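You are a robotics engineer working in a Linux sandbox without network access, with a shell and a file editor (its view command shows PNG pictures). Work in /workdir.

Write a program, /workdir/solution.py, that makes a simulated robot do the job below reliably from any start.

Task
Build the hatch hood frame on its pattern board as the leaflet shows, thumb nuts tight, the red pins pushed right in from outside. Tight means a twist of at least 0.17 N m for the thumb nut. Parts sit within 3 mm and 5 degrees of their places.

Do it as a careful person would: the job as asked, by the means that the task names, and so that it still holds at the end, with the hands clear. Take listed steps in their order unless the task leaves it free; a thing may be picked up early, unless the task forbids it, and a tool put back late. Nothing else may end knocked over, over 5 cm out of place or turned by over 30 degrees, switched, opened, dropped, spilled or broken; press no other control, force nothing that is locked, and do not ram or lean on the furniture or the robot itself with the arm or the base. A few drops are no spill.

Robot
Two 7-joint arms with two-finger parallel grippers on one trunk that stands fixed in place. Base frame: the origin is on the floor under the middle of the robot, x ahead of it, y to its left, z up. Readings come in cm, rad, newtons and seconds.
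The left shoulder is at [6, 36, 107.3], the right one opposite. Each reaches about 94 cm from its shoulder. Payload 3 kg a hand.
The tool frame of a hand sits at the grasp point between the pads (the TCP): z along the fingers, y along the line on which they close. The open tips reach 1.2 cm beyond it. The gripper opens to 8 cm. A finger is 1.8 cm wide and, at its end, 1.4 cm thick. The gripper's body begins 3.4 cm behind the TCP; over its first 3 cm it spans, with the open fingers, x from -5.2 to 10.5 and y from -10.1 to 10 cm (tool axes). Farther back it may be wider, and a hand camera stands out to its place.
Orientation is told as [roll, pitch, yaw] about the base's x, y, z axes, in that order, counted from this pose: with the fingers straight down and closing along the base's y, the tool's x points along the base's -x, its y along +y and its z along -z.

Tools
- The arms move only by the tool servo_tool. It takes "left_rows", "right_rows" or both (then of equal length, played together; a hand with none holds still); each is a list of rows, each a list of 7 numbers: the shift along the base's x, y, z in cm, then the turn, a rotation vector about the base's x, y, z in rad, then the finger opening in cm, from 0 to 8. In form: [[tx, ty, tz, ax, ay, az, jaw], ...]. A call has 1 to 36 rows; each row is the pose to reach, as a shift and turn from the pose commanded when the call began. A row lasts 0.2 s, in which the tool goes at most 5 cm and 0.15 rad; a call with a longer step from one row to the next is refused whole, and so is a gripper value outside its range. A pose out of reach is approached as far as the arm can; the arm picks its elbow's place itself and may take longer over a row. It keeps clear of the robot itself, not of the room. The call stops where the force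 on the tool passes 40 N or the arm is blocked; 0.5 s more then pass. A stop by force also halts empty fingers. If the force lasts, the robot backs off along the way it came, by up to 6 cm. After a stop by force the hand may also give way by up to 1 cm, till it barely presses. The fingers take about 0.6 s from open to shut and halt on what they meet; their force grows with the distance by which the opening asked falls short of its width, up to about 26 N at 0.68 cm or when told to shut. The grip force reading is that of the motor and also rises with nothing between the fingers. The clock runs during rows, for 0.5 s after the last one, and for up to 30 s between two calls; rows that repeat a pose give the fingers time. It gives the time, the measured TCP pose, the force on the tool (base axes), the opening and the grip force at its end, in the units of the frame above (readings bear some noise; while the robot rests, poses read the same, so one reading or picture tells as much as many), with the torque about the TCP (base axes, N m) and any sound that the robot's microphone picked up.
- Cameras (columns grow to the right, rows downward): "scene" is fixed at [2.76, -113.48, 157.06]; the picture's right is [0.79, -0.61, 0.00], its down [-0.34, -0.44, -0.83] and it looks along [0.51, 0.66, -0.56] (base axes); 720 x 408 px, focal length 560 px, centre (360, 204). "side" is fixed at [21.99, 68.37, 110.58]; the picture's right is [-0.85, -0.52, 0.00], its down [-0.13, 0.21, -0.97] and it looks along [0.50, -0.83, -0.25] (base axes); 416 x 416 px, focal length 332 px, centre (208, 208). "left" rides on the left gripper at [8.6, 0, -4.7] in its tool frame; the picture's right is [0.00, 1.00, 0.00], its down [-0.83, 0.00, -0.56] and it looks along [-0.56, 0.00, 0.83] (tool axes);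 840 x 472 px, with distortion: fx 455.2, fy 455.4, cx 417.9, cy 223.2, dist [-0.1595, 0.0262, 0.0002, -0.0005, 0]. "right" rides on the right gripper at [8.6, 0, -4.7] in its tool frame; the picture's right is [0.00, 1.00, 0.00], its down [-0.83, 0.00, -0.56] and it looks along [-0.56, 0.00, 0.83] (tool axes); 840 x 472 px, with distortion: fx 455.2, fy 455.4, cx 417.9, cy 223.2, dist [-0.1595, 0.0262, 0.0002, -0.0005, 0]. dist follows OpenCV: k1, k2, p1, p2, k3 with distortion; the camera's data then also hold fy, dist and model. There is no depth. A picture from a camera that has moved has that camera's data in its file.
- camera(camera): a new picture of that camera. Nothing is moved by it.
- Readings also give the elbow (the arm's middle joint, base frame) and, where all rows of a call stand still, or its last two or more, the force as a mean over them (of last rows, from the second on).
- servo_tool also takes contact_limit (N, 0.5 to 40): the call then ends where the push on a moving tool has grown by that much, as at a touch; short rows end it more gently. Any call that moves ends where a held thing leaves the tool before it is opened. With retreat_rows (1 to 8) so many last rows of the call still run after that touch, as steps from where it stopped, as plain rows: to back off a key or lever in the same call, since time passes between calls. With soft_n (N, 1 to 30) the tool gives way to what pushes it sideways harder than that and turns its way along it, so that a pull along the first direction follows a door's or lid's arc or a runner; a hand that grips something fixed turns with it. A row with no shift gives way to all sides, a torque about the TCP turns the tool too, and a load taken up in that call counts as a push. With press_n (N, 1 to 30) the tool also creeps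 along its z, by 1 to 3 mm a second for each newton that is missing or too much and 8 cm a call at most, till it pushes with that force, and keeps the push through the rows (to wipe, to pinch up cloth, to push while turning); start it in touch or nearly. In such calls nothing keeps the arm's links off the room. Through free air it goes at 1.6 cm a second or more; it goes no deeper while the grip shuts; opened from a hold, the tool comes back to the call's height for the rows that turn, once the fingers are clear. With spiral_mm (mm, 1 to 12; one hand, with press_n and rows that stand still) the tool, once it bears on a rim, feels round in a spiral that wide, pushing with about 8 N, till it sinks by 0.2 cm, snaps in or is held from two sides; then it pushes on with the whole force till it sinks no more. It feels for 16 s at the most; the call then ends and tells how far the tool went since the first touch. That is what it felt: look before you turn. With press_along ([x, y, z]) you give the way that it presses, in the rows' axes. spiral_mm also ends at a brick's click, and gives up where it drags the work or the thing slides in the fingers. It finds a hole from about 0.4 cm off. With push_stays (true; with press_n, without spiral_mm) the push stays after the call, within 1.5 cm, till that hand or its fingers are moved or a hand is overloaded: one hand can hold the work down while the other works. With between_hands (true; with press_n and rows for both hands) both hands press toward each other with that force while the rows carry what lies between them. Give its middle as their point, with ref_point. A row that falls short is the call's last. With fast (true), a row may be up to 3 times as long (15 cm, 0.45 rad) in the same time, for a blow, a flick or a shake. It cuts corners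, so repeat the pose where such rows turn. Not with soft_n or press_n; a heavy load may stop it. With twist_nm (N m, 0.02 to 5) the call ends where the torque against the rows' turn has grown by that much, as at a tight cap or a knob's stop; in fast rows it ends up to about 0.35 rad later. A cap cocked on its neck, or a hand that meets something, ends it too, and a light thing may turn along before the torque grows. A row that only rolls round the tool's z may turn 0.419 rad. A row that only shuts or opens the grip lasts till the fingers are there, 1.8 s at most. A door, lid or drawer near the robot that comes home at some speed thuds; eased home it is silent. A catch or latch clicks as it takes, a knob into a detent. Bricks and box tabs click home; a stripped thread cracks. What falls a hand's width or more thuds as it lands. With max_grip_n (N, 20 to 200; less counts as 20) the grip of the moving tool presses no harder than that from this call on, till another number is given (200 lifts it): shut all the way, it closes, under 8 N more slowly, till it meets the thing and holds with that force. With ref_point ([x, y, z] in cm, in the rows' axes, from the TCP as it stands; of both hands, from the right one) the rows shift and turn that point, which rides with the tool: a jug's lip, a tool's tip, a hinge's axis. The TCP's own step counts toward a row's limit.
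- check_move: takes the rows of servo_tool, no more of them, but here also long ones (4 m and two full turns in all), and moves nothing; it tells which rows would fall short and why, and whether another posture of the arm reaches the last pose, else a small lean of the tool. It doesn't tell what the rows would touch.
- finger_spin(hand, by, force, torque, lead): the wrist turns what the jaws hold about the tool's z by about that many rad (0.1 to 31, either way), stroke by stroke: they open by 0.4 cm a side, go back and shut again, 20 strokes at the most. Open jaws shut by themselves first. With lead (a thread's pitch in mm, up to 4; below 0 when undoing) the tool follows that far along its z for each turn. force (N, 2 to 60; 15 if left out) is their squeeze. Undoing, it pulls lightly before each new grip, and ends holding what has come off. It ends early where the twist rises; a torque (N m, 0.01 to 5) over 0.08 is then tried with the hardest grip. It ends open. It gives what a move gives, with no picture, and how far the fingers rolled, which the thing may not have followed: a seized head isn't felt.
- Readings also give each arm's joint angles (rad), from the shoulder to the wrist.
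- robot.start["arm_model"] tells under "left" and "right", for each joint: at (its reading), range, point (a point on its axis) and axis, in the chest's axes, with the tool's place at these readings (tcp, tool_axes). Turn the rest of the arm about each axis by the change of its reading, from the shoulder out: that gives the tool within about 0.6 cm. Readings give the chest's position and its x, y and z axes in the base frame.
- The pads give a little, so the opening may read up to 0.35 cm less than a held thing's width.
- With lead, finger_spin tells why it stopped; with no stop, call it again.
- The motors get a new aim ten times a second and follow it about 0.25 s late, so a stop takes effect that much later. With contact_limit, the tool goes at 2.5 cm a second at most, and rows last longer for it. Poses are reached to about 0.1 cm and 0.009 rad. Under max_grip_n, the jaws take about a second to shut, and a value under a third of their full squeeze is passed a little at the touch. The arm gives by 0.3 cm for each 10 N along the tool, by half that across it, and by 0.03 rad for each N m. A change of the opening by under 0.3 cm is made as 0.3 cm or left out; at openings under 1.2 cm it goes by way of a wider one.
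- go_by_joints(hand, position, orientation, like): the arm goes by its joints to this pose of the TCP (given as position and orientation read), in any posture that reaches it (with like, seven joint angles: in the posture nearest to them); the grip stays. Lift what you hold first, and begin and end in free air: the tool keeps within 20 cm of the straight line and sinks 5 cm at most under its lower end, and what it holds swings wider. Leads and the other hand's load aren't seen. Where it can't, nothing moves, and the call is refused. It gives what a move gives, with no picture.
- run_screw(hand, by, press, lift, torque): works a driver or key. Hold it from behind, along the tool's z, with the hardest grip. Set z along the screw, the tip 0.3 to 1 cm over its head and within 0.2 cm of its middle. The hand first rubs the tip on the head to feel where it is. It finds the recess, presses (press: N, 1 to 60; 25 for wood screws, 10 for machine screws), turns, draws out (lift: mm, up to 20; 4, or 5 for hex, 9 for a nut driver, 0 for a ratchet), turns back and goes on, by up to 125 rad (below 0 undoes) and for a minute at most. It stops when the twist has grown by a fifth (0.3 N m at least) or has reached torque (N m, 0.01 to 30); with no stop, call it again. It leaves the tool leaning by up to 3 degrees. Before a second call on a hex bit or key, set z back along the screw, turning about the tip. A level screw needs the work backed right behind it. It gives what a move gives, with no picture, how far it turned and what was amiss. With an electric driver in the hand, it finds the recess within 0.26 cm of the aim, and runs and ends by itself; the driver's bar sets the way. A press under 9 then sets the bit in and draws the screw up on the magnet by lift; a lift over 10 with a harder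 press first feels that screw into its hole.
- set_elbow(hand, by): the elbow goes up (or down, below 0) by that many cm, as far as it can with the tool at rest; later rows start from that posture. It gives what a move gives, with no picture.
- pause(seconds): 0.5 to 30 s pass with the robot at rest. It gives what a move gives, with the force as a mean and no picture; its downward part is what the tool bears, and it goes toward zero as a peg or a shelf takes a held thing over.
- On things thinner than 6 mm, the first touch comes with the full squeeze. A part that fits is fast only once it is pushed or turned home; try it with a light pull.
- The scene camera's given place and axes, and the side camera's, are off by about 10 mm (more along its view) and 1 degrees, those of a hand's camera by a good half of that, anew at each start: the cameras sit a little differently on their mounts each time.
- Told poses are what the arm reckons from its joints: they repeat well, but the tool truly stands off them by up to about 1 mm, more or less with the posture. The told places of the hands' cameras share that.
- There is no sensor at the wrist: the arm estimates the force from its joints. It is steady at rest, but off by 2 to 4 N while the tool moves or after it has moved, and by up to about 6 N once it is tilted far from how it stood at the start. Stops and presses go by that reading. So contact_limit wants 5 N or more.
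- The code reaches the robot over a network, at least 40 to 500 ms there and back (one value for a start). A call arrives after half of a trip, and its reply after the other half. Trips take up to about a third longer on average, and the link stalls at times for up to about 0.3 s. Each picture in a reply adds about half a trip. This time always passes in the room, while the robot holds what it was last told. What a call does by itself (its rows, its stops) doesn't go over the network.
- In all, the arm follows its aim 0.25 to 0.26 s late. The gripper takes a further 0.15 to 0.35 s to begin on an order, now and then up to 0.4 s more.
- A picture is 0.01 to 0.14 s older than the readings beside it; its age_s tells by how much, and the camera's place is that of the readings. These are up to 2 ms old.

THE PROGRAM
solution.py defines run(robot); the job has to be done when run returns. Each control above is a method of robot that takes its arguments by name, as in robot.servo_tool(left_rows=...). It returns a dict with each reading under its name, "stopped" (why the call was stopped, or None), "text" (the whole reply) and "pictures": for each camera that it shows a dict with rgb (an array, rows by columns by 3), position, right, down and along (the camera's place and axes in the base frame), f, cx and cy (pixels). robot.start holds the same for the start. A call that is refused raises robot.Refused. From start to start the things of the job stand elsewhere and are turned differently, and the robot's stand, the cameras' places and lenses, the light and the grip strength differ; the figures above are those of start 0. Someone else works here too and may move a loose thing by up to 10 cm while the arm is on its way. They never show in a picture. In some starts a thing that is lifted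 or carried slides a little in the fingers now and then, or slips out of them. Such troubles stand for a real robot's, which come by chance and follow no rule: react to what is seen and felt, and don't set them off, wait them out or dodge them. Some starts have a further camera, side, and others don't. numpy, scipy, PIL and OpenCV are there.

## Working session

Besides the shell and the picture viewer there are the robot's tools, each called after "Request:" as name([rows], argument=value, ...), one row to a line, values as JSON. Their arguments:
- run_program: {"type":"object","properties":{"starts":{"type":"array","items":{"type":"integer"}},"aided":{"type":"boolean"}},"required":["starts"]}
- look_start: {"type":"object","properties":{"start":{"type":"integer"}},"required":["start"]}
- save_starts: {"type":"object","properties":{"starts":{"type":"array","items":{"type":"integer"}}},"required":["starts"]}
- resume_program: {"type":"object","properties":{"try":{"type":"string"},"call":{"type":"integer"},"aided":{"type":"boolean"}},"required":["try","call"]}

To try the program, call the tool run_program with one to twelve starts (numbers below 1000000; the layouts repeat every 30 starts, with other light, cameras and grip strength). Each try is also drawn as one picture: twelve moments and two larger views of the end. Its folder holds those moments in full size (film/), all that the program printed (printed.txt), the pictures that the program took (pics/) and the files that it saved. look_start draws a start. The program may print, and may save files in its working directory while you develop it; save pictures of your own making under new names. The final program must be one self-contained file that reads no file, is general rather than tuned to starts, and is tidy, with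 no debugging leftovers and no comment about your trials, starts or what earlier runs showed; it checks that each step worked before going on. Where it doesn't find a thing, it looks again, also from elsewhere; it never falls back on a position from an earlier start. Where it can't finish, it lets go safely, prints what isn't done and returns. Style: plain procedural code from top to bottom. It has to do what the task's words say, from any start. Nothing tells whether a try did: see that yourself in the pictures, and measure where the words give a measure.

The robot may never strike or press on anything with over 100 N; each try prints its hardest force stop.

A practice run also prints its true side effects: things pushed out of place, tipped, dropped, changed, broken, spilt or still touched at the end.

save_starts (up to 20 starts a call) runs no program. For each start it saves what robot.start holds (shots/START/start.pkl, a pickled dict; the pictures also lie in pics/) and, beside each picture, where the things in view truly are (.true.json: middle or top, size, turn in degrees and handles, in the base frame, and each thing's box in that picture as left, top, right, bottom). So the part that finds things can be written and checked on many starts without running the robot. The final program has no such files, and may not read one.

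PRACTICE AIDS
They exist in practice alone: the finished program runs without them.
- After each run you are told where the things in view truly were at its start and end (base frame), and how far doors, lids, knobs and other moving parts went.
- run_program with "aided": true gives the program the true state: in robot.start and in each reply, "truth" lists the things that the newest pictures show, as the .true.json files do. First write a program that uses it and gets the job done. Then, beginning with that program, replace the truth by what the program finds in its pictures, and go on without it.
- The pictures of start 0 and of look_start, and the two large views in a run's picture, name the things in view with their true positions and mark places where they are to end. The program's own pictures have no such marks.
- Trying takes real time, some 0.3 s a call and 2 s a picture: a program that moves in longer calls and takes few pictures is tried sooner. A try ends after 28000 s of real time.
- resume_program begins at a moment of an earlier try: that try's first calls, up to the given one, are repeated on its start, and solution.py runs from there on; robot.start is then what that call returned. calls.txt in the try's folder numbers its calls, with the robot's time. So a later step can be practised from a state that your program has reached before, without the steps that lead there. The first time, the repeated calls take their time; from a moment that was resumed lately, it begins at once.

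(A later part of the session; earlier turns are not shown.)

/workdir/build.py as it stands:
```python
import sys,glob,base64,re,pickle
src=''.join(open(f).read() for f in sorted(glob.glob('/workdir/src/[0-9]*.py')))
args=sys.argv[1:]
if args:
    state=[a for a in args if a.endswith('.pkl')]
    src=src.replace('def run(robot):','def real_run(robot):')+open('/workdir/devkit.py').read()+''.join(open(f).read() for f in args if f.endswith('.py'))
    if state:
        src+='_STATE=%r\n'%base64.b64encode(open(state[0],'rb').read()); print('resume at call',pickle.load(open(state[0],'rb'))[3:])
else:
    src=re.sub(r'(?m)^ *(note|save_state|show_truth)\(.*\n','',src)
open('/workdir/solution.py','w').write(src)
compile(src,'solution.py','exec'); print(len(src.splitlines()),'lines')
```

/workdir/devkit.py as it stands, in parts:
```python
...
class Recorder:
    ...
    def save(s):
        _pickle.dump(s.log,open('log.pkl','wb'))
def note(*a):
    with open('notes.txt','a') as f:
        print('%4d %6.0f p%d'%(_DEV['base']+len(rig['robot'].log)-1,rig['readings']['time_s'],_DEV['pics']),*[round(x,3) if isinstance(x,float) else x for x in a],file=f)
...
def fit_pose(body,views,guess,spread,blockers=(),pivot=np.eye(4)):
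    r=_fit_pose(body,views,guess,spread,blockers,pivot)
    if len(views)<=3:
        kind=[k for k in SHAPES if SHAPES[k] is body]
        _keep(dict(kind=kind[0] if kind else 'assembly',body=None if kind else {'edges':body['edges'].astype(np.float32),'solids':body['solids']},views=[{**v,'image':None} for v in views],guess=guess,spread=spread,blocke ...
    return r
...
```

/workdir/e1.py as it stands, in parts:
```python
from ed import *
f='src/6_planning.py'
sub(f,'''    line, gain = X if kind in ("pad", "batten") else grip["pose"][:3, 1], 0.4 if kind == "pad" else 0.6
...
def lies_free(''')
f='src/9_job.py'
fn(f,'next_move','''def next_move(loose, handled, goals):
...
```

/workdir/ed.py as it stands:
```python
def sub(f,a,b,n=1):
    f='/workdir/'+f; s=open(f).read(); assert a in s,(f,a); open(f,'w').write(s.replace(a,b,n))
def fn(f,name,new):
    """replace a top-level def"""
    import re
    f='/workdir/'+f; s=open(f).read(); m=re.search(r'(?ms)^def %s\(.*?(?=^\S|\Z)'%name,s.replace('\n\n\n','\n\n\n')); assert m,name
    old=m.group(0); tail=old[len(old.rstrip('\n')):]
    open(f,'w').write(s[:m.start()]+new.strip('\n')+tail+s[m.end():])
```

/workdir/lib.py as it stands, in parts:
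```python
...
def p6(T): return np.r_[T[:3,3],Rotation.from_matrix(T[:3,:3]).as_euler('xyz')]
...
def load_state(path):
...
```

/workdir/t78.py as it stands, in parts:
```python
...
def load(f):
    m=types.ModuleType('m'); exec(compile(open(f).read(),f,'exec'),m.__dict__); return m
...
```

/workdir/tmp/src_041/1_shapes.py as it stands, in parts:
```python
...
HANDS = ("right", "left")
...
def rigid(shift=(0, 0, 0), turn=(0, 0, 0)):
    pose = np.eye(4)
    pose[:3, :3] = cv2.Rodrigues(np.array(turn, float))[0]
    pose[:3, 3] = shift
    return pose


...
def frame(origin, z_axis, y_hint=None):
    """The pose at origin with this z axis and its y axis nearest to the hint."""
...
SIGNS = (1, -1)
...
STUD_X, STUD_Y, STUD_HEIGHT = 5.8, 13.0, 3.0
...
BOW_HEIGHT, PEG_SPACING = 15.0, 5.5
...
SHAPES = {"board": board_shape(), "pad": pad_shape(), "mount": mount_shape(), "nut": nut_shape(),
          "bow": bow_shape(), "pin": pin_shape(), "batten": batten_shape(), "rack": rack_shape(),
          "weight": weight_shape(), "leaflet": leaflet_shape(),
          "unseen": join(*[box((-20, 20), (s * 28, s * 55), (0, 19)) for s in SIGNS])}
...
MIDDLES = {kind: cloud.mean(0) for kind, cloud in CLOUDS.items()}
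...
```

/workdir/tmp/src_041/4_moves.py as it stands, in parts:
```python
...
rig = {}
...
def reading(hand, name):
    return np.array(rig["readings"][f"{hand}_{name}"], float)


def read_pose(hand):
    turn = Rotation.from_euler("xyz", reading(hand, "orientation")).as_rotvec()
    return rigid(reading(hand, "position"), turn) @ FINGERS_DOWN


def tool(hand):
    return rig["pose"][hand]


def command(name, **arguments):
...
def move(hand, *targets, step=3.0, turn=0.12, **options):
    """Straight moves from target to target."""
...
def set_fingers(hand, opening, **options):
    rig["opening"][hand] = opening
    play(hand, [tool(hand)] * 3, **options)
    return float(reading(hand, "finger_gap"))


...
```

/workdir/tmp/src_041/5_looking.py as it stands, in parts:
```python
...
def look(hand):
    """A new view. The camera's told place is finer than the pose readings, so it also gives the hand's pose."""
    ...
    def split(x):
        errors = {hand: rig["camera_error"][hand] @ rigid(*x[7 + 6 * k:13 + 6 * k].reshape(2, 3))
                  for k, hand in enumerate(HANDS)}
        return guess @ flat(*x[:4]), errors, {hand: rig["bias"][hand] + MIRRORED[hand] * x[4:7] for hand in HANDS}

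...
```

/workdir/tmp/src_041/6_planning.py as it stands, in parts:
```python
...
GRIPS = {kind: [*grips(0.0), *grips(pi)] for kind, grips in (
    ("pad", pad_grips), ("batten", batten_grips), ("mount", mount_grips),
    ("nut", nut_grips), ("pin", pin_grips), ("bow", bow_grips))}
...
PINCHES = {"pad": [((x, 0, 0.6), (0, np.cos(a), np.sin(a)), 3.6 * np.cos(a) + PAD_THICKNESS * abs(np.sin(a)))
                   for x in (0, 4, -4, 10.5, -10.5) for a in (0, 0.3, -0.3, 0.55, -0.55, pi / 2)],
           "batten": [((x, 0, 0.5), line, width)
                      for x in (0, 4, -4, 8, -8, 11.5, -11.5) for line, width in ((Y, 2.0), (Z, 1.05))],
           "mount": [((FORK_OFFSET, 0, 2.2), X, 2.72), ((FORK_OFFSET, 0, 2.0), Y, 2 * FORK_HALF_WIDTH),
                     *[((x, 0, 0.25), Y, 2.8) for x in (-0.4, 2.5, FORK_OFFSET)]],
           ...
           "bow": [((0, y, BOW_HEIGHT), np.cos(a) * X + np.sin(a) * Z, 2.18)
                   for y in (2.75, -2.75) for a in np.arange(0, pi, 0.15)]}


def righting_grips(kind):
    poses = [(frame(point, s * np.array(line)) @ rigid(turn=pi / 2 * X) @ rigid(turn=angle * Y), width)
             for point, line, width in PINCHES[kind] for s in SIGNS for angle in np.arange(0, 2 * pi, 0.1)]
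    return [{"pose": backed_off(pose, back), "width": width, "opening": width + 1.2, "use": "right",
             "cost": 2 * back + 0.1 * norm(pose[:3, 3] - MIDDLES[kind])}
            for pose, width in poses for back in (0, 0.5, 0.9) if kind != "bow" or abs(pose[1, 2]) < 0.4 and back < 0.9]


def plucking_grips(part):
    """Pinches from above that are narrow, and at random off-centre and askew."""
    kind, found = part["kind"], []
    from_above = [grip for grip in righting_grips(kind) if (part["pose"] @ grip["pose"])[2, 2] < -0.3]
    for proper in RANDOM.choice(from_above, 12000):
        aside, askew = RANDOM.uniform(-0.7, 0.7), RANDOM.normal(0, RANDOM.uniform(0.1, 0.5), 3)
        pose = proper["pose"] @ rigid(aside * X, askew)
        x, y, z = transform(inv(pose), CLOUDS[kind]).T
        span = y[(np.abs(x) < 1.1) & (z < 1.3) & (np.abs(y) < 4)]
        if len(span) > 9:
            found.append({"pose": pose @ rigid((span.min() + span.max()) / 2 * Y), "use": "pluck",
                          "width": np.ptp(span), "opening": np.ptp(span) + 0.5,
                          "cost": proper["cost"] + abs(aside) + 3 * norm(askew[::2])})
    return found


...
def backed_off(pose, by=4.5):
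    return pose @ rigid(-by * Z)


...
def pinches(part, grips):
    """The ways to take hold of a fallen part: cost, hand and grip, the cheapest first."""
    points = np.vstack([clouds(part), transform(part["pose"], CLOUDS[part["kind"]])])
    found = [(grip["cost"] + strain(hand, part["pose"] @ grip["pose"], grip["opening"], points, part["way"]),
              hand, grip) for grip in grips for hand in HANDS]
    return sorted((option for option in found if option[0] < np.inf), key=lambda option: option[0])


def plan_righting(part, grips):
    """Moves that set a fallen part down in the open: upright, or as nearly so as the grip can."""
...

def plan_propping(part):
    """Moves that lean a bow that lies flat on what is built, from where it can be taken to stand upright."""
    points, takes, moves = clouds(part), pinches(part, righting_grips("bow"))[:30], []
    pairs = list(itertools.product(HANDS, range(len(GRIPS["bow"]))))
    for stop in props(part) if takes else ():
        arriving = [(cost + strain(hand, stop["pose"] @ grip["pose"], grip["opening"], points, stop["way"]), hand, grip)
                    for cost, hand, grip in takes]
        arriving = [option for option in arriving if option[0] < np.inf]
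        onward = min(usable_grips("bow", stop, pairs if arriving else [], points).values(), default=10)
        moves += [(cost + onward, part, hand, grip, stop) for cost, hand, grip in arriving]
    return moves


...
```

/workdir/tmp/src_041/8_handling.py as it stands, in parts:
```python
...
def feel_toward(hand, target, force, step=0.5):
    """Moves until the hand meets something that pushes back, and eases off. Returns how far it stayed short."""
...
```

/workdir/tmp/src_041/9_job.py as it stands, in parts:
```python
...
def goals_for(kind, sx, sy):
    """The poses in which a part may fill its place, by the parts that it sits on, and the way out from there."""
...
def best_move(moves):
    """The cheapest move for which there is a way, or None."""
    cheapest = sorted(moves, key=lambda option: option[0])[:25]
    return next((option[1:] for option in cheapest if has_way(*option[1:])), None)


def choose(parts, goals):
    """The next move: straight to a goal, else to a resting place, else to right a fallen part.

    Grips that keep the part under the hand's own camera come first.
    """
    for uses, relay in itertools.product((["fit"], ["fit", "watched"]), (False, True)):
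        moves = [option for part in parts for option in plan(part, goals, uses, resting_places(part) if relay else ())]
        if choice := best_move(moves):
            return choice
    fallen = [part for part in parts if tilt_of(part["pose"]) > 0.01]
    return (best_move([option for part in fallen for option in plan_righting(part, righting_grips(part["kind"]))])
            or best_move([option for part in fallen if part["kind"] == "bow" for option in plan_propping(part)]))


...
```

View /workdir/tmp/m.png

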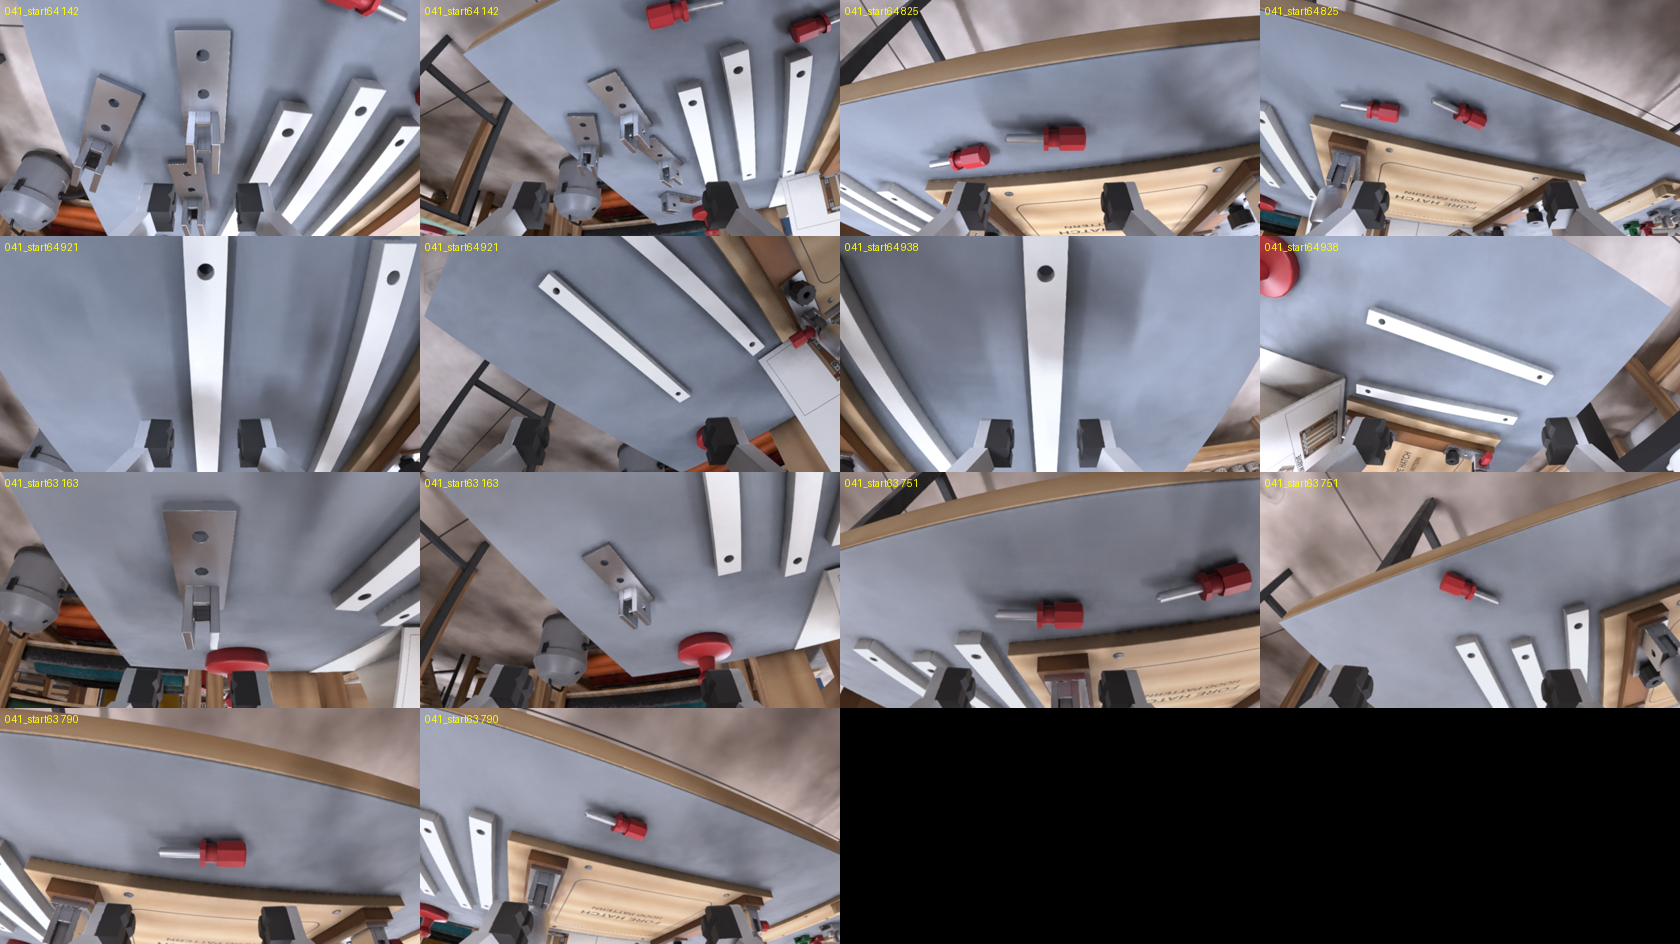

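```bash
cd /workdir && export OMP_NUM_THREADS=1 OPENBLAS_NUM_THREADS=1 && python - <<'E'
from ed import *
fn('src/6_planning.py','righting_grips','''
# Where a bow is pinched if there is no room near the middle of its top: beyond its pegs, or on a leg.
OUTER_PINCHES = [((0, s * y, z), line, 2.18) for s in SIGNS for y, z, line in ((7.2, BOW_HEIGHT, Z), (STUD_Y, 10.5, Y))]


def righting_grips(kind, spots=None):
    poses = [(frame(point, s * np.array(line)) @ rigid(turn=pi / 2 * X) @ rigid(turn=angle * Y), width)
             for point, line, width in spots or PINCHES[kind] for s in SIGNS for angle in np.arange(0, 2 * pi, 0.1)]
    return [{"pose": backed_off(pose, back), "width": width, "opening": width + 1.2, "use": "right",
             "cost": 2 * back + 0.1 * norm(pose[:3, 3] - MIDDLES[kind])}
            for pose, width in poses for back in (0, 0.5, 0.9) if kind != "bow" or abs(pose[1, 2]) < 0.4 and back < 0.9]
''')
sub('src/6_planning.py','''for a in np.arange(0, pi, 0.15)]}


# Where a bow''','''for a in np.arange(0, pi, 0.15)]}
# Where a bow''')
sub('src/6_planning.py','if len(span) > 9:','if len(span) > 9 and np.ptp(span) < 7:')
sub('src/6_planning.py','def plan_propping(part):','def plan_propping(part, spots):')
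sub('src/6_planning.py','pinches(part, righting_grips("bow"))[:30]','pinches(part, righting_grips("bow", spots))[:30]')
sub('src/9_job.py','''    return (best_move([option for part in fallen for option in plan_righting(part, righting_grips(part["kind"]))])
            or best_move([option for part in fallen if part["kind"] == "bow" for option in plan_propping(part)]))
''','''    choice = best_move([option for part in fallen for option in plan_righting(part, righting_grips(part["kind"]))])
    for part, spots in itertools.product(fallen, (PINCHES["bow"], OUTER_PINCHES)):
        if not choice and part["kind"] == "bow":
            choice = best_move(plan_propping(part, spots))
    return choice
''')
E
cat > t96.py <<'E'
from lib import *
import time
load_state('041_start67/bow2')
part=[t for t in things if t['kind']=='bow' and not t['built']][0]
t=time.time(); P=pinches(part,righting_grips('bow',OUTER_PINCHES)); print('pinches',len(P),time.time()-t)
for c,h,g in P[:30:3]: print(round(c,2),h,p6(g['pose']),(part['pose']@g['pose'])[:3,2])
t=time.time(); M=plan_propping(part,OUTER_PINCHES); print('propping',len(M),time.time()-t)
c=best_move(M); print(c and (c[1],p6(c[2]['pose']),p6(c[3]['pose'])),time.time()-t)
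part['pose']=c[3]['pose']; part['way']=3.3*Z
c=choose([part],[{**g,'final':True} for g in goals_for('bow',-1,0)]); print(c and (c[1],c[2]['use'],p6(c[2]['pose']),p6(c[3]['pose']),'final' in c[3]),time.time()-t)
E
python t96.py; python - <<'E'
import pickle,glob,numpy as np,collections
R=collections.defaultdict(list)
for d in sorted(glob.glob('/workdir/runs/037_start*')):
    L=pickle.load(open(d+'/log.pkl','rb'))
    for i,x in enumerate(L[:-2]):
        if x[1].get('max_grip_n')==200 and L[i+1][0]=='servo_tool':
            h='left' if 'left_rows' in x[1] else 'right'; r=L[i+1][1].get(h+'_rows')
            if r and r[-1][2]>1 and abs(r[-1][0])<0.1:
                k='bow' if x[2][h+'_position'][2]>88 else 'w%.1f'%x[2][h+'_finger_gap']
                R[k].append(L[i+1][2][h+'_wrist_force'][2]-x[2][h+'_wrist_force'][2])
for k,v in R.items(): print(k,len(v),np.mean(v).round(2),np.std(v).round(2))
E
```

```text
pinches 78 1.1800448894500732
1.7 right [ 0.    -7.2   15.     1.571  0.     1.5  ] [ 0.017 -0.015 -1.   ]
1.73 left [ 0.    -7.2   15.    -1.571  0.    -1.658] [ 0.001 -0.018 -1.   ]
1.77 left [ 0.    -7.2   15.    -1.571  0.    -1.558] [ 0.099 -0.003 -0.995]
1.82 left [ 0.    -7.2   15.    -1.571  0.    -1.758] [-0.098 -0.033 -0.995]
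1.88 right [ 0.    -7.2   15.     1.571  0.     1.7  ] [ 0.213  0.015 -0.977]
2.0 left [ 0.    -7.2   15.     1.571  0.     1.8  ] [ 0.309  0.03  -0.951]
2.05 left [ 0.    -7.2   15.    -1.571  0.    -1.858] [-0.196 -0.047 -0.979]
2.09 left [ 0.    -7.2   15.    -1.571  0.    -1.258] [ 0.386  0.042 -0.922]
2.21 right [ 0.    -7.2   15.    -1.571  0.    -1.258] [ 0.386  0.042 -0.922]
2.68 right [-0.497 -7.256 15.    -1.571  0.    -1.458] [ 0.197  0.012 -0.98 ]
propping 218 6.131595134735107
('left', array([ 0.   , -7.2  , 15.   ,  1.571,  0.   ,  1.5  ]), array([68.871, 15.033, 74.933,  0.   ,  1.14 , -1.963])) 6.588665008544922
('left', 'watched', array([ 0.   , -2.75 , 15.   ,  2.642,  0.   ,  1.571]), array([ 64.88 , -11.003,  76.925,   0.   ,   0.   ,   0.002]), True) 9.005905628204346
w3.5 21 -2.15 1.41
w1.9 94 -2.44 1.61
w2.8 10 -2.32 2.3
w2.3 25 -1.59 1.23
w2.2 22 -1.21 1.1
bow 35 -4.5 1.45
w1.4 62 -1.46 1.28
w5.0 20 -1.23 0.91
w3.6 4 -1.6 0.39
w2.4 2 -0.65 0.05
```

```bash
cd /workdir && cat > exp/cling.py <<'E'
def dev_run(robot):
    rig.update(robot=robot, readings=dict(robot.start), view={}, opening={'right':3.08,'left':4.8},
               held=dict.fromkeys(HANDS), trail=dict.fromkeys(HANDS, ()), bias=dict.fromkeys(HANDS, np.zeros(3)),
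               camera_error=dict.fromkeys(HANDS, np.eye(4)), camera_offsets={hand: [] for hand in HANDS})
    rig["pose"] = {hand: read_pose(hand) for hand in HANDS}
    h='right'
    def check(tag):
        v=look(h); res=[]
        for g in GRIPS['mount']:
            if g['use']=='fit' and abs(g['pose'][0,2])<0.15:
                p,q,n=fit_pose(SHAPES['mount'],[v],tool(h)@inv(g['pose']),[0.15,0.5,0.15,0.05,0.05,0.05],[],g['pose'])
                res.append((round(q,2),n,p6(g['pose']@inv(tool(h))@p)))
        note(tag,reading(h,'position'),reading(h,'finger_gap'),*max(res,key=lambda r:r[0]))
        return max(r[0] for r in res)
    check('start')
    top=tool(h)
    feel_toward(h,backed_off(top,-4.5),8,1.0); check('down')
    set_fingers(h,4.6); check('wide')
    move(h,top,step=1.5)
    if check('up1')>0.45:
        feel_toward(h,backed_off(top,-4.5),8,1.0); set_fingers(h,0.0); note('gap',reading(h,'finger_gap')); set_fingers(h,4.1); move(h,top,step=1.5)
        if check('up2')>0.45:
            feel_toward(h,backed_off(top,-5.0),15,1.0); move(h,top,step=1.5); check('up3')
    robot.save()
E
python build.py exp/cling.py; tail -22 devkit.py
```

```text
2477 lines
_fit_pose=fit_pose
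def _keep(x):
    with open('fits.pkl','ab') as f: _pickle.dump(x,f)
def fit_pose(body,views,guess,spread,blockers=(),pivot=np.eye(4)):
    r=_fit_pose(body,views,guess,spread,blockers,pivot)
    if len(views)<=3:
        kind=[k for k in SHAPES if SHAPES[k] is body]
        _keep(dict(kind=kind[0] if kind else 'assembly',body=None if kind else {'edges':body['edges'].astype(np.float32),'solids':body['solids']},views=[{**v,'image':None} for v in views],guess=guess,spread=spread,blockers=list(blockers),pivot=pivot,result=r,call=_DEV['base']+len(rig['robot'].log)-1))
    return r
def dev_begin(robot):
    rig.update(robot=robot,readings=dict(robot.start),opening={h:8.0 for h in HANDS},held={h:None for h in HANDS},
               camera_error={h:np.eye(4) for h in HANDS},camera_offsets={h:[] for h in HANDS},view={},bias={h:np.zeros(3) for h in HANDS})
    rig['pose']={h:read_pose(h) for h in HANDS}
    for h in HANDS:
        if h in robot.start.get('pictures',{}): view_from(h,robot.start['pictures'][h])
def run(robot):
    rec=Recorder(robot)
    try: dev_run(rec)
    except Exception as e:
        import traceback; note('CRASH',traceback.format_exc()); print('CRASH',repr(e)[:150]); save_state('crash')
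    finally:
        import resource; rec.save(); note('cpu',{k:v for k,v in __import__('os').environ.items() if 'THREADS' in k},cv2.getNumThreads(),_time.process_time(),'MB',resource.getrusage(resource.RUSAGE_SELF).ru_maxrss//1024)
```

Request:
resume_program(try="041_start71", call=111, aided=true)

```text
start 71: the program ran to its end; ended at 292 s after 7 calls; force stops 0; side effects: hood mount1 is still touched; picture: runs/042_start71/film.png
truly, at the start (base frame, cm): teak pad middle [67.3, 10.1, 75.0], turned -84.0 degrees; teak pad middle [73.0, 18.4, 75.0], turned -94.0 degrees; deck mount middle [66.0, -49.9, 75.6], turned -155.0 degrees; quick pin middle [58.7, -15.8, 74.7], turned 179.0 degrees; deck mount middle [56.0, -53.7, 75.6], turned 14.0 degrees; quick pin middle [57.1, -25.0, 74.7], turned 158.0 degrees; deck mount middle [85.1, -48.6, 75.6], turned -85.0 degrees; quick pin middle [57.6, -33.1, 74.7], turned 174.0 degrees; deck mount middle [76.6, -51.1, 75.6], turned -14.0 degrees; quick pin middle [56.6, -41.8, 74.7], turned -156.0 degrees; hood bow middle [74.0, 32.1, 83.6], turned 0.0 degrees; hood bow middle [74.0, 24.9, 83.6], turned 0.0 degrees; roof batten middle [75.8, -31.8, 74.5], turned -92.0 degrees; roof batten middle [73.2, -38.7, 74.5], turned -91.0 degrees; roof batten middle [76.0, -42.8, 74.5], turned -90.0 degrees; thumb nut middle [55.9, 21.2, 75.0], turned 72.0 degrees
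truly, at the end (base frame, cm): teak pad middle [75.9, -24.0, 76.2], turned -90.0 degrees; teak pad middle [75.9, 2.0, 76.2], turned -90.0 degrees; deck mount middle [66.0, -49.9, 75.6], turned -155.0 degrees; quick pin middle [58.7, -15.8, 74.7], turned 179.0 degrees; deck mount middle [57.3, 13.3, 79.8], turned 90.0 degrees; quick pin middle [57.1, -25.0, 74.7], turned 158.0 degrees; deck mount middle [85.1, -48.6, 75.6], turned -85.0 degrees; quick pin middle [57.6, -33.1, 74.7], turned 174.0 degrees; deck mount middle [76.6, -51.1, 75.6], turned -14.0 degrees; quick pin middle [56.6, -41.8, 74.7], turned -156.0 degrees; hood bow middle [74.0, 32.1, 83.6], turned 0.0 degrees; hood bow middle [74.0, 24.9, 83.6], turned 0.0 degrees; roof batten middle [75.8, -31.8, 74.5], turned -92.0 degrees; roof batten middle [73.2, -38.7, 74.5], turned -91.0 degrees; roof batten middle [76.0, -42.8, 74.5], turned -90.0 degrees; thumb nut middle [55.9, 21.2, 75.0], turned 72.0 degrees
```

```bash
cd /workdir && cat runs/042_start71/notes.txt | cut -c1-200; python - <<'E'
import glob
from PIL import Image
fs=sorted(glob.glob('runs/042_start71/pics/*right.png'),key=lambda f:int(f.split('/')[-1].split('_')[0]))[-4:]
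M=Image.new('RGB',(1680,944))
for i,f in enumerate(fs): M.paste(Image.open(f).convert('RGB'),((i%2)*840,(i//2)*472))
M.save('tmp/m.png')
E
```

```text
   1    284 p1 start [54.87 12.06 80.32] 3.11 0.53 306 [-0.299 -0.43   0.15   0.001 -0.018 -0.009]
   2    287 p1 feel False 0.2 [-0.7  0.5  3.5]
   3    287 p2 down [54.85 12.14 76.02] 3.11 0.48 290 [-0.217 -0.415 -0.005  0.003 -0.055 -0.008]
   5    289 p3 wide [54.92 12.15 76.03] 4.59 0.24 313 [-0.406 -0.537  0.012  0.005  0.012 -0.056]
   7    291 p4 up1 [54.86 11.98 80.17] 4.59 0.3 314 [ 0.128 -0.133 -0.164  0.001 -0.029  0.049]
   7    291 p4 cpu {'OPENBLAS_NUM_THREADS': '1', 'OMP_NUM_THREADS': '1'} 2 2.144 MB 128
```

View /workdir/tmp/m.png

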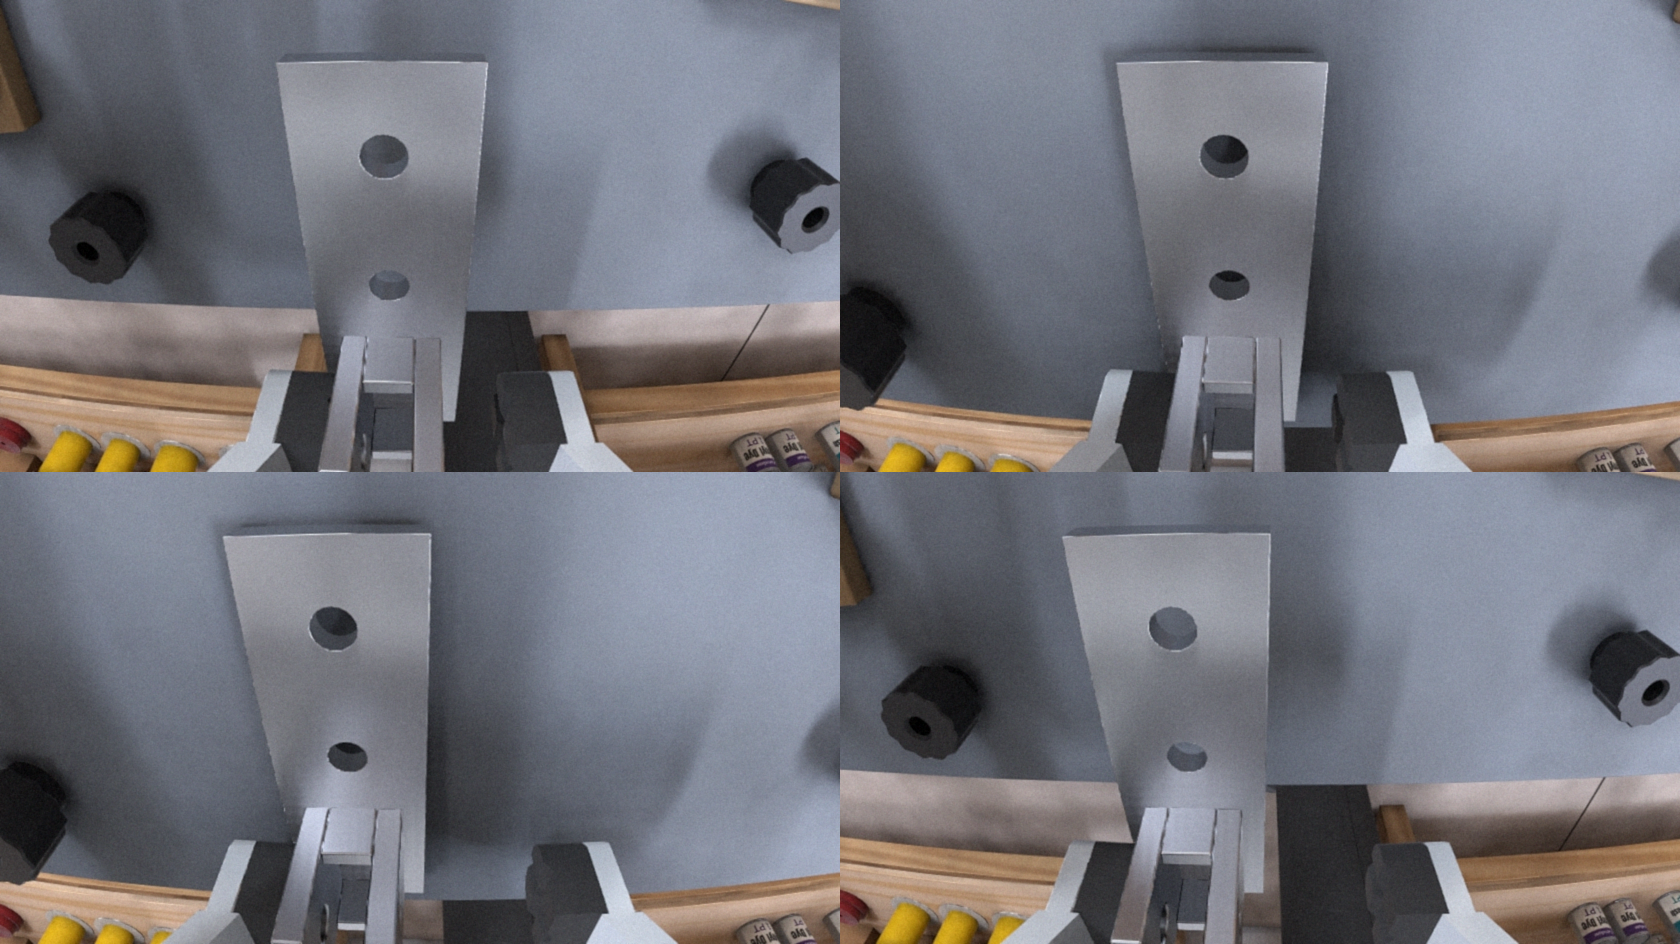

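```bash
cd /workdir && cat > exp/cling.py <<'E'
def dev_run(robot):
    rig.update(robot=robot, readings=dict(robot.start), view={}, opening={'right':3.08,'left':4.8},
               held=dict.fromkeys(HANDS), trail=dict.fromkeys(HANDS, ()), bias=dict.fromkeys(HANDS, np.zeros(3)),
               camera_error=dict.fromkeys(HANDS, np.eye(4)), camera_offsets={hand: [] for hand in HANDS})
    rig["pose"] = {hand: read_pose(hand) for hand in HANDS}
    h='right'
    def up(tag):
        move(h,top,step=1.5); r=command('camera',camera=h)
        t=[t['centre'] for t in r['truth'] if t['name'].endswith('mount') and t['centre'][1]>0]
        note(tag,reading(h,'position'),reading(h,'finger_gap'),t); return t and t[0][2]>77.5
    top=tool(h)
    def a():
        feel_toward(h,backed_off(top,-4.4),8,1.0); set_fingers(h,0.0,max_grip_n=200); note('gap',reading(h,'finger_gap')); set_fingers(h,3.08)
    def b():
        feel_toward(h,backed_off(top,-4.3),8,1.0); feel_toward(h,backed_off(top,-5.3),12,0.2); set_fingers(h,4.3); note('f',reading(h,'wrist_force')); move(h,top,step=1.5); set_fingers(h,3.08)
    def c():
        feel_toward(h,backed_off(top,-4.3),8,1.0); feel_toward(h,backed_off(top,-5.6),25,0.2); set_fingers(h,4.3); note('f',reading(h,'wrist_force')); move(h,top,step=1.5); set_fingers(h,3.08)
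    def d():
        feel_toward(h,backed_off(top,-4.3),8,1.0); feel_toward(h,backed_off(top,-5.3),12,0.2); p=tool(h)
        for s in (1,-1,0): move(h,p@rigid(turn=0.2*s*X),turn=0.05,contact_limit=20); note('f',reading(h,'wrist_force'))
    for f in (a,b,c,d):
        f()
        if not up(f.__name__): break
    robot.save()
E
python build.py exp/cling.py
```

```text
2477 lines
```

Request:
resume_program(try="041_start71", call=111, aided=true)

```text
start 71: the program ran to its end; ended at 329 s after 28 calls; force stops 0; side effects: none; picture: runs/043_start71/film.png
truly, at the start (base frame, cm): teak pad middle [67.3, 10.1, 75.0], turned -84.0 degrees; teak pad middle [73.0, 18.4, 75.0], turned -94.0 degrees; deck mount middle [66.0, -49.9, 75.6], turned -155.0 degrees; quick pin middle [58.7, -15.8, 74.7], turned 179.0 degrees; deck mount middle [56.0, -53.7, 75.6], turned 14.0 degrees; quick pin middle [57.1, -25.0, 74.7], turned 158.0 degrees; deck mount middle [85.1, -48.6, 75.6], turned -85.0 degrees; quick pin middle [57.6, -33.1, 74.7], turned 174.0 degrees; deck mount middle [76.6, -51.1, 75.6], turned -14.0 degrees; quick pin middle [56.6, -41.8, 74.7], turned -156.0 degrees; hood bow middle [74.0, 32.1, 83.6], turned 0.0 degrees; hood bow middle [74.0, 24.9, 83.6], turned 0.0 degrees; roof batten middle [75.8, -31.8, 74.5], turned -92.0 degrees; roof batten middle [73.2, -38.7, 74.5], turned -91.0 degrees; roof batten middle [76.0, -42.8, 74.5], turned -90.0 degrees; thumb nut middle [55.9, 21.2, 75.0], turned 72.0 degrees
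truly, at the end (base frame, cm): teak pad middle [75.9, -24.0, 76.2], turned -90.0 degrees; teak pad middle [75.9, 2.0, 76.2], turned -90.0 degrees; deck mount middle [66.0, -49.9, 75.6], turned -155.0 degrees; quick pin middle [58.7, -15.8, 74.7], turned 179.0 degrees; deck mount middle [57.4, 12.6, 75.6], turned 91.0 degrees; quick pin middle [57.1, -25.0, 74.7], turned 158.0 degrees; deck mount middle [85.1, -48.6, 75.6], turned -85.0 degrees; quick pin middle [57.6, -33.1, 74.7], turned 174.0 degrees; deck mount middle [76.6, -51.1, 75.6], turned -14.0 degrees; quick pin middle [56.6, -41.8, 74.7], turned -156.0 degrees; hood bow middle [74.0, 32.1, 83.6], turned 0.0 degrees; hood bow middle [74.0, 24.9, 83.6], turned 0.0 degrees; roof batten middle [75.8, -31.8, 74.5], turned -92.0 degrees; roof batten middle [73.2, -38.7, 74.5], turned -91.0 degrees; roof batten middle [76.0, -42.8, 74.5], turned -90.0 degrees; thumb nut middle [55.9, 21.2, 75.0], turned 72.0 degrees
```

```bash
cd /workdir && cat runs/043_start71/notes.txt | cut -c1-200
```

```text
   1    286 p0 feel False 0.1 [-0.2  0.5  1.1]
   2    288 p0 gap 1.92
   5    291 p1 a [54.85 12.07 80.28] 3.11 [[57.3, 12.7, 79.9]]
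   6    294 p1 feel False 0.01 [-1.1  1.2  0. ]
   7    294 p1 !! servo_tool stopped in row 6 (right hand): the force on the tool changed by as much as was asked; the commanded pose now l []
   7    296 p1 feel True 1.0 [0.5 1.2 1.5]
   8    298 p1 f [-0.7  1.3  0.8]
  12    302 p2 b [54.87 12.07 80.25] 3.11 [[57.3, 12.7, 79.9]]
  13    305 p2 feel False 0.0 [ 0.8  1.3 -1.5]
  14    307 p2 feel False 1.309 [-3.7 -1.3 20.4]
  16    310 p2 f [ 0.3  1.7 -1.7]
  20    314 p3 c [54.84 12.09 80.21] 3.11 [[57.3, 12.7, 79.8]]
  21    316 p3 feel False -0.01 [ 0.6  0.9 -0.1]
  22    316 p3 !! servo_tool stopped in row 7 (right hand): the force on the tool changed by as much as was asked; the commanded pose now l []
  22    319 p3 feel True 0.769 [ 0.8  2.3 -0.4]
  23    319 p3 !! servo_tool stopped in row 4 (right hand): the force on the tool changed by as much as was asked; the commanded pose now l []
  23    321 p3 feel True 0.699 [ 0.7  0.2 -0.2]
  24    322 p3 f [0.2 1.  0.5]
  25    325 p3 f [0.9 1.8 4.7]
  26    327 p3 f [ 1.4 -1.3  1.1]
  28    329 p4 d [54.85 12.14 80.31] 3.11 [[57.4, 12.6, 75.6]]
  28    329 p4 cpu {'OPENBLAS_NUM_THREADS': '1', 'OMP_NUM_THREADS': '1'} 2 0.905 MB 103
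```

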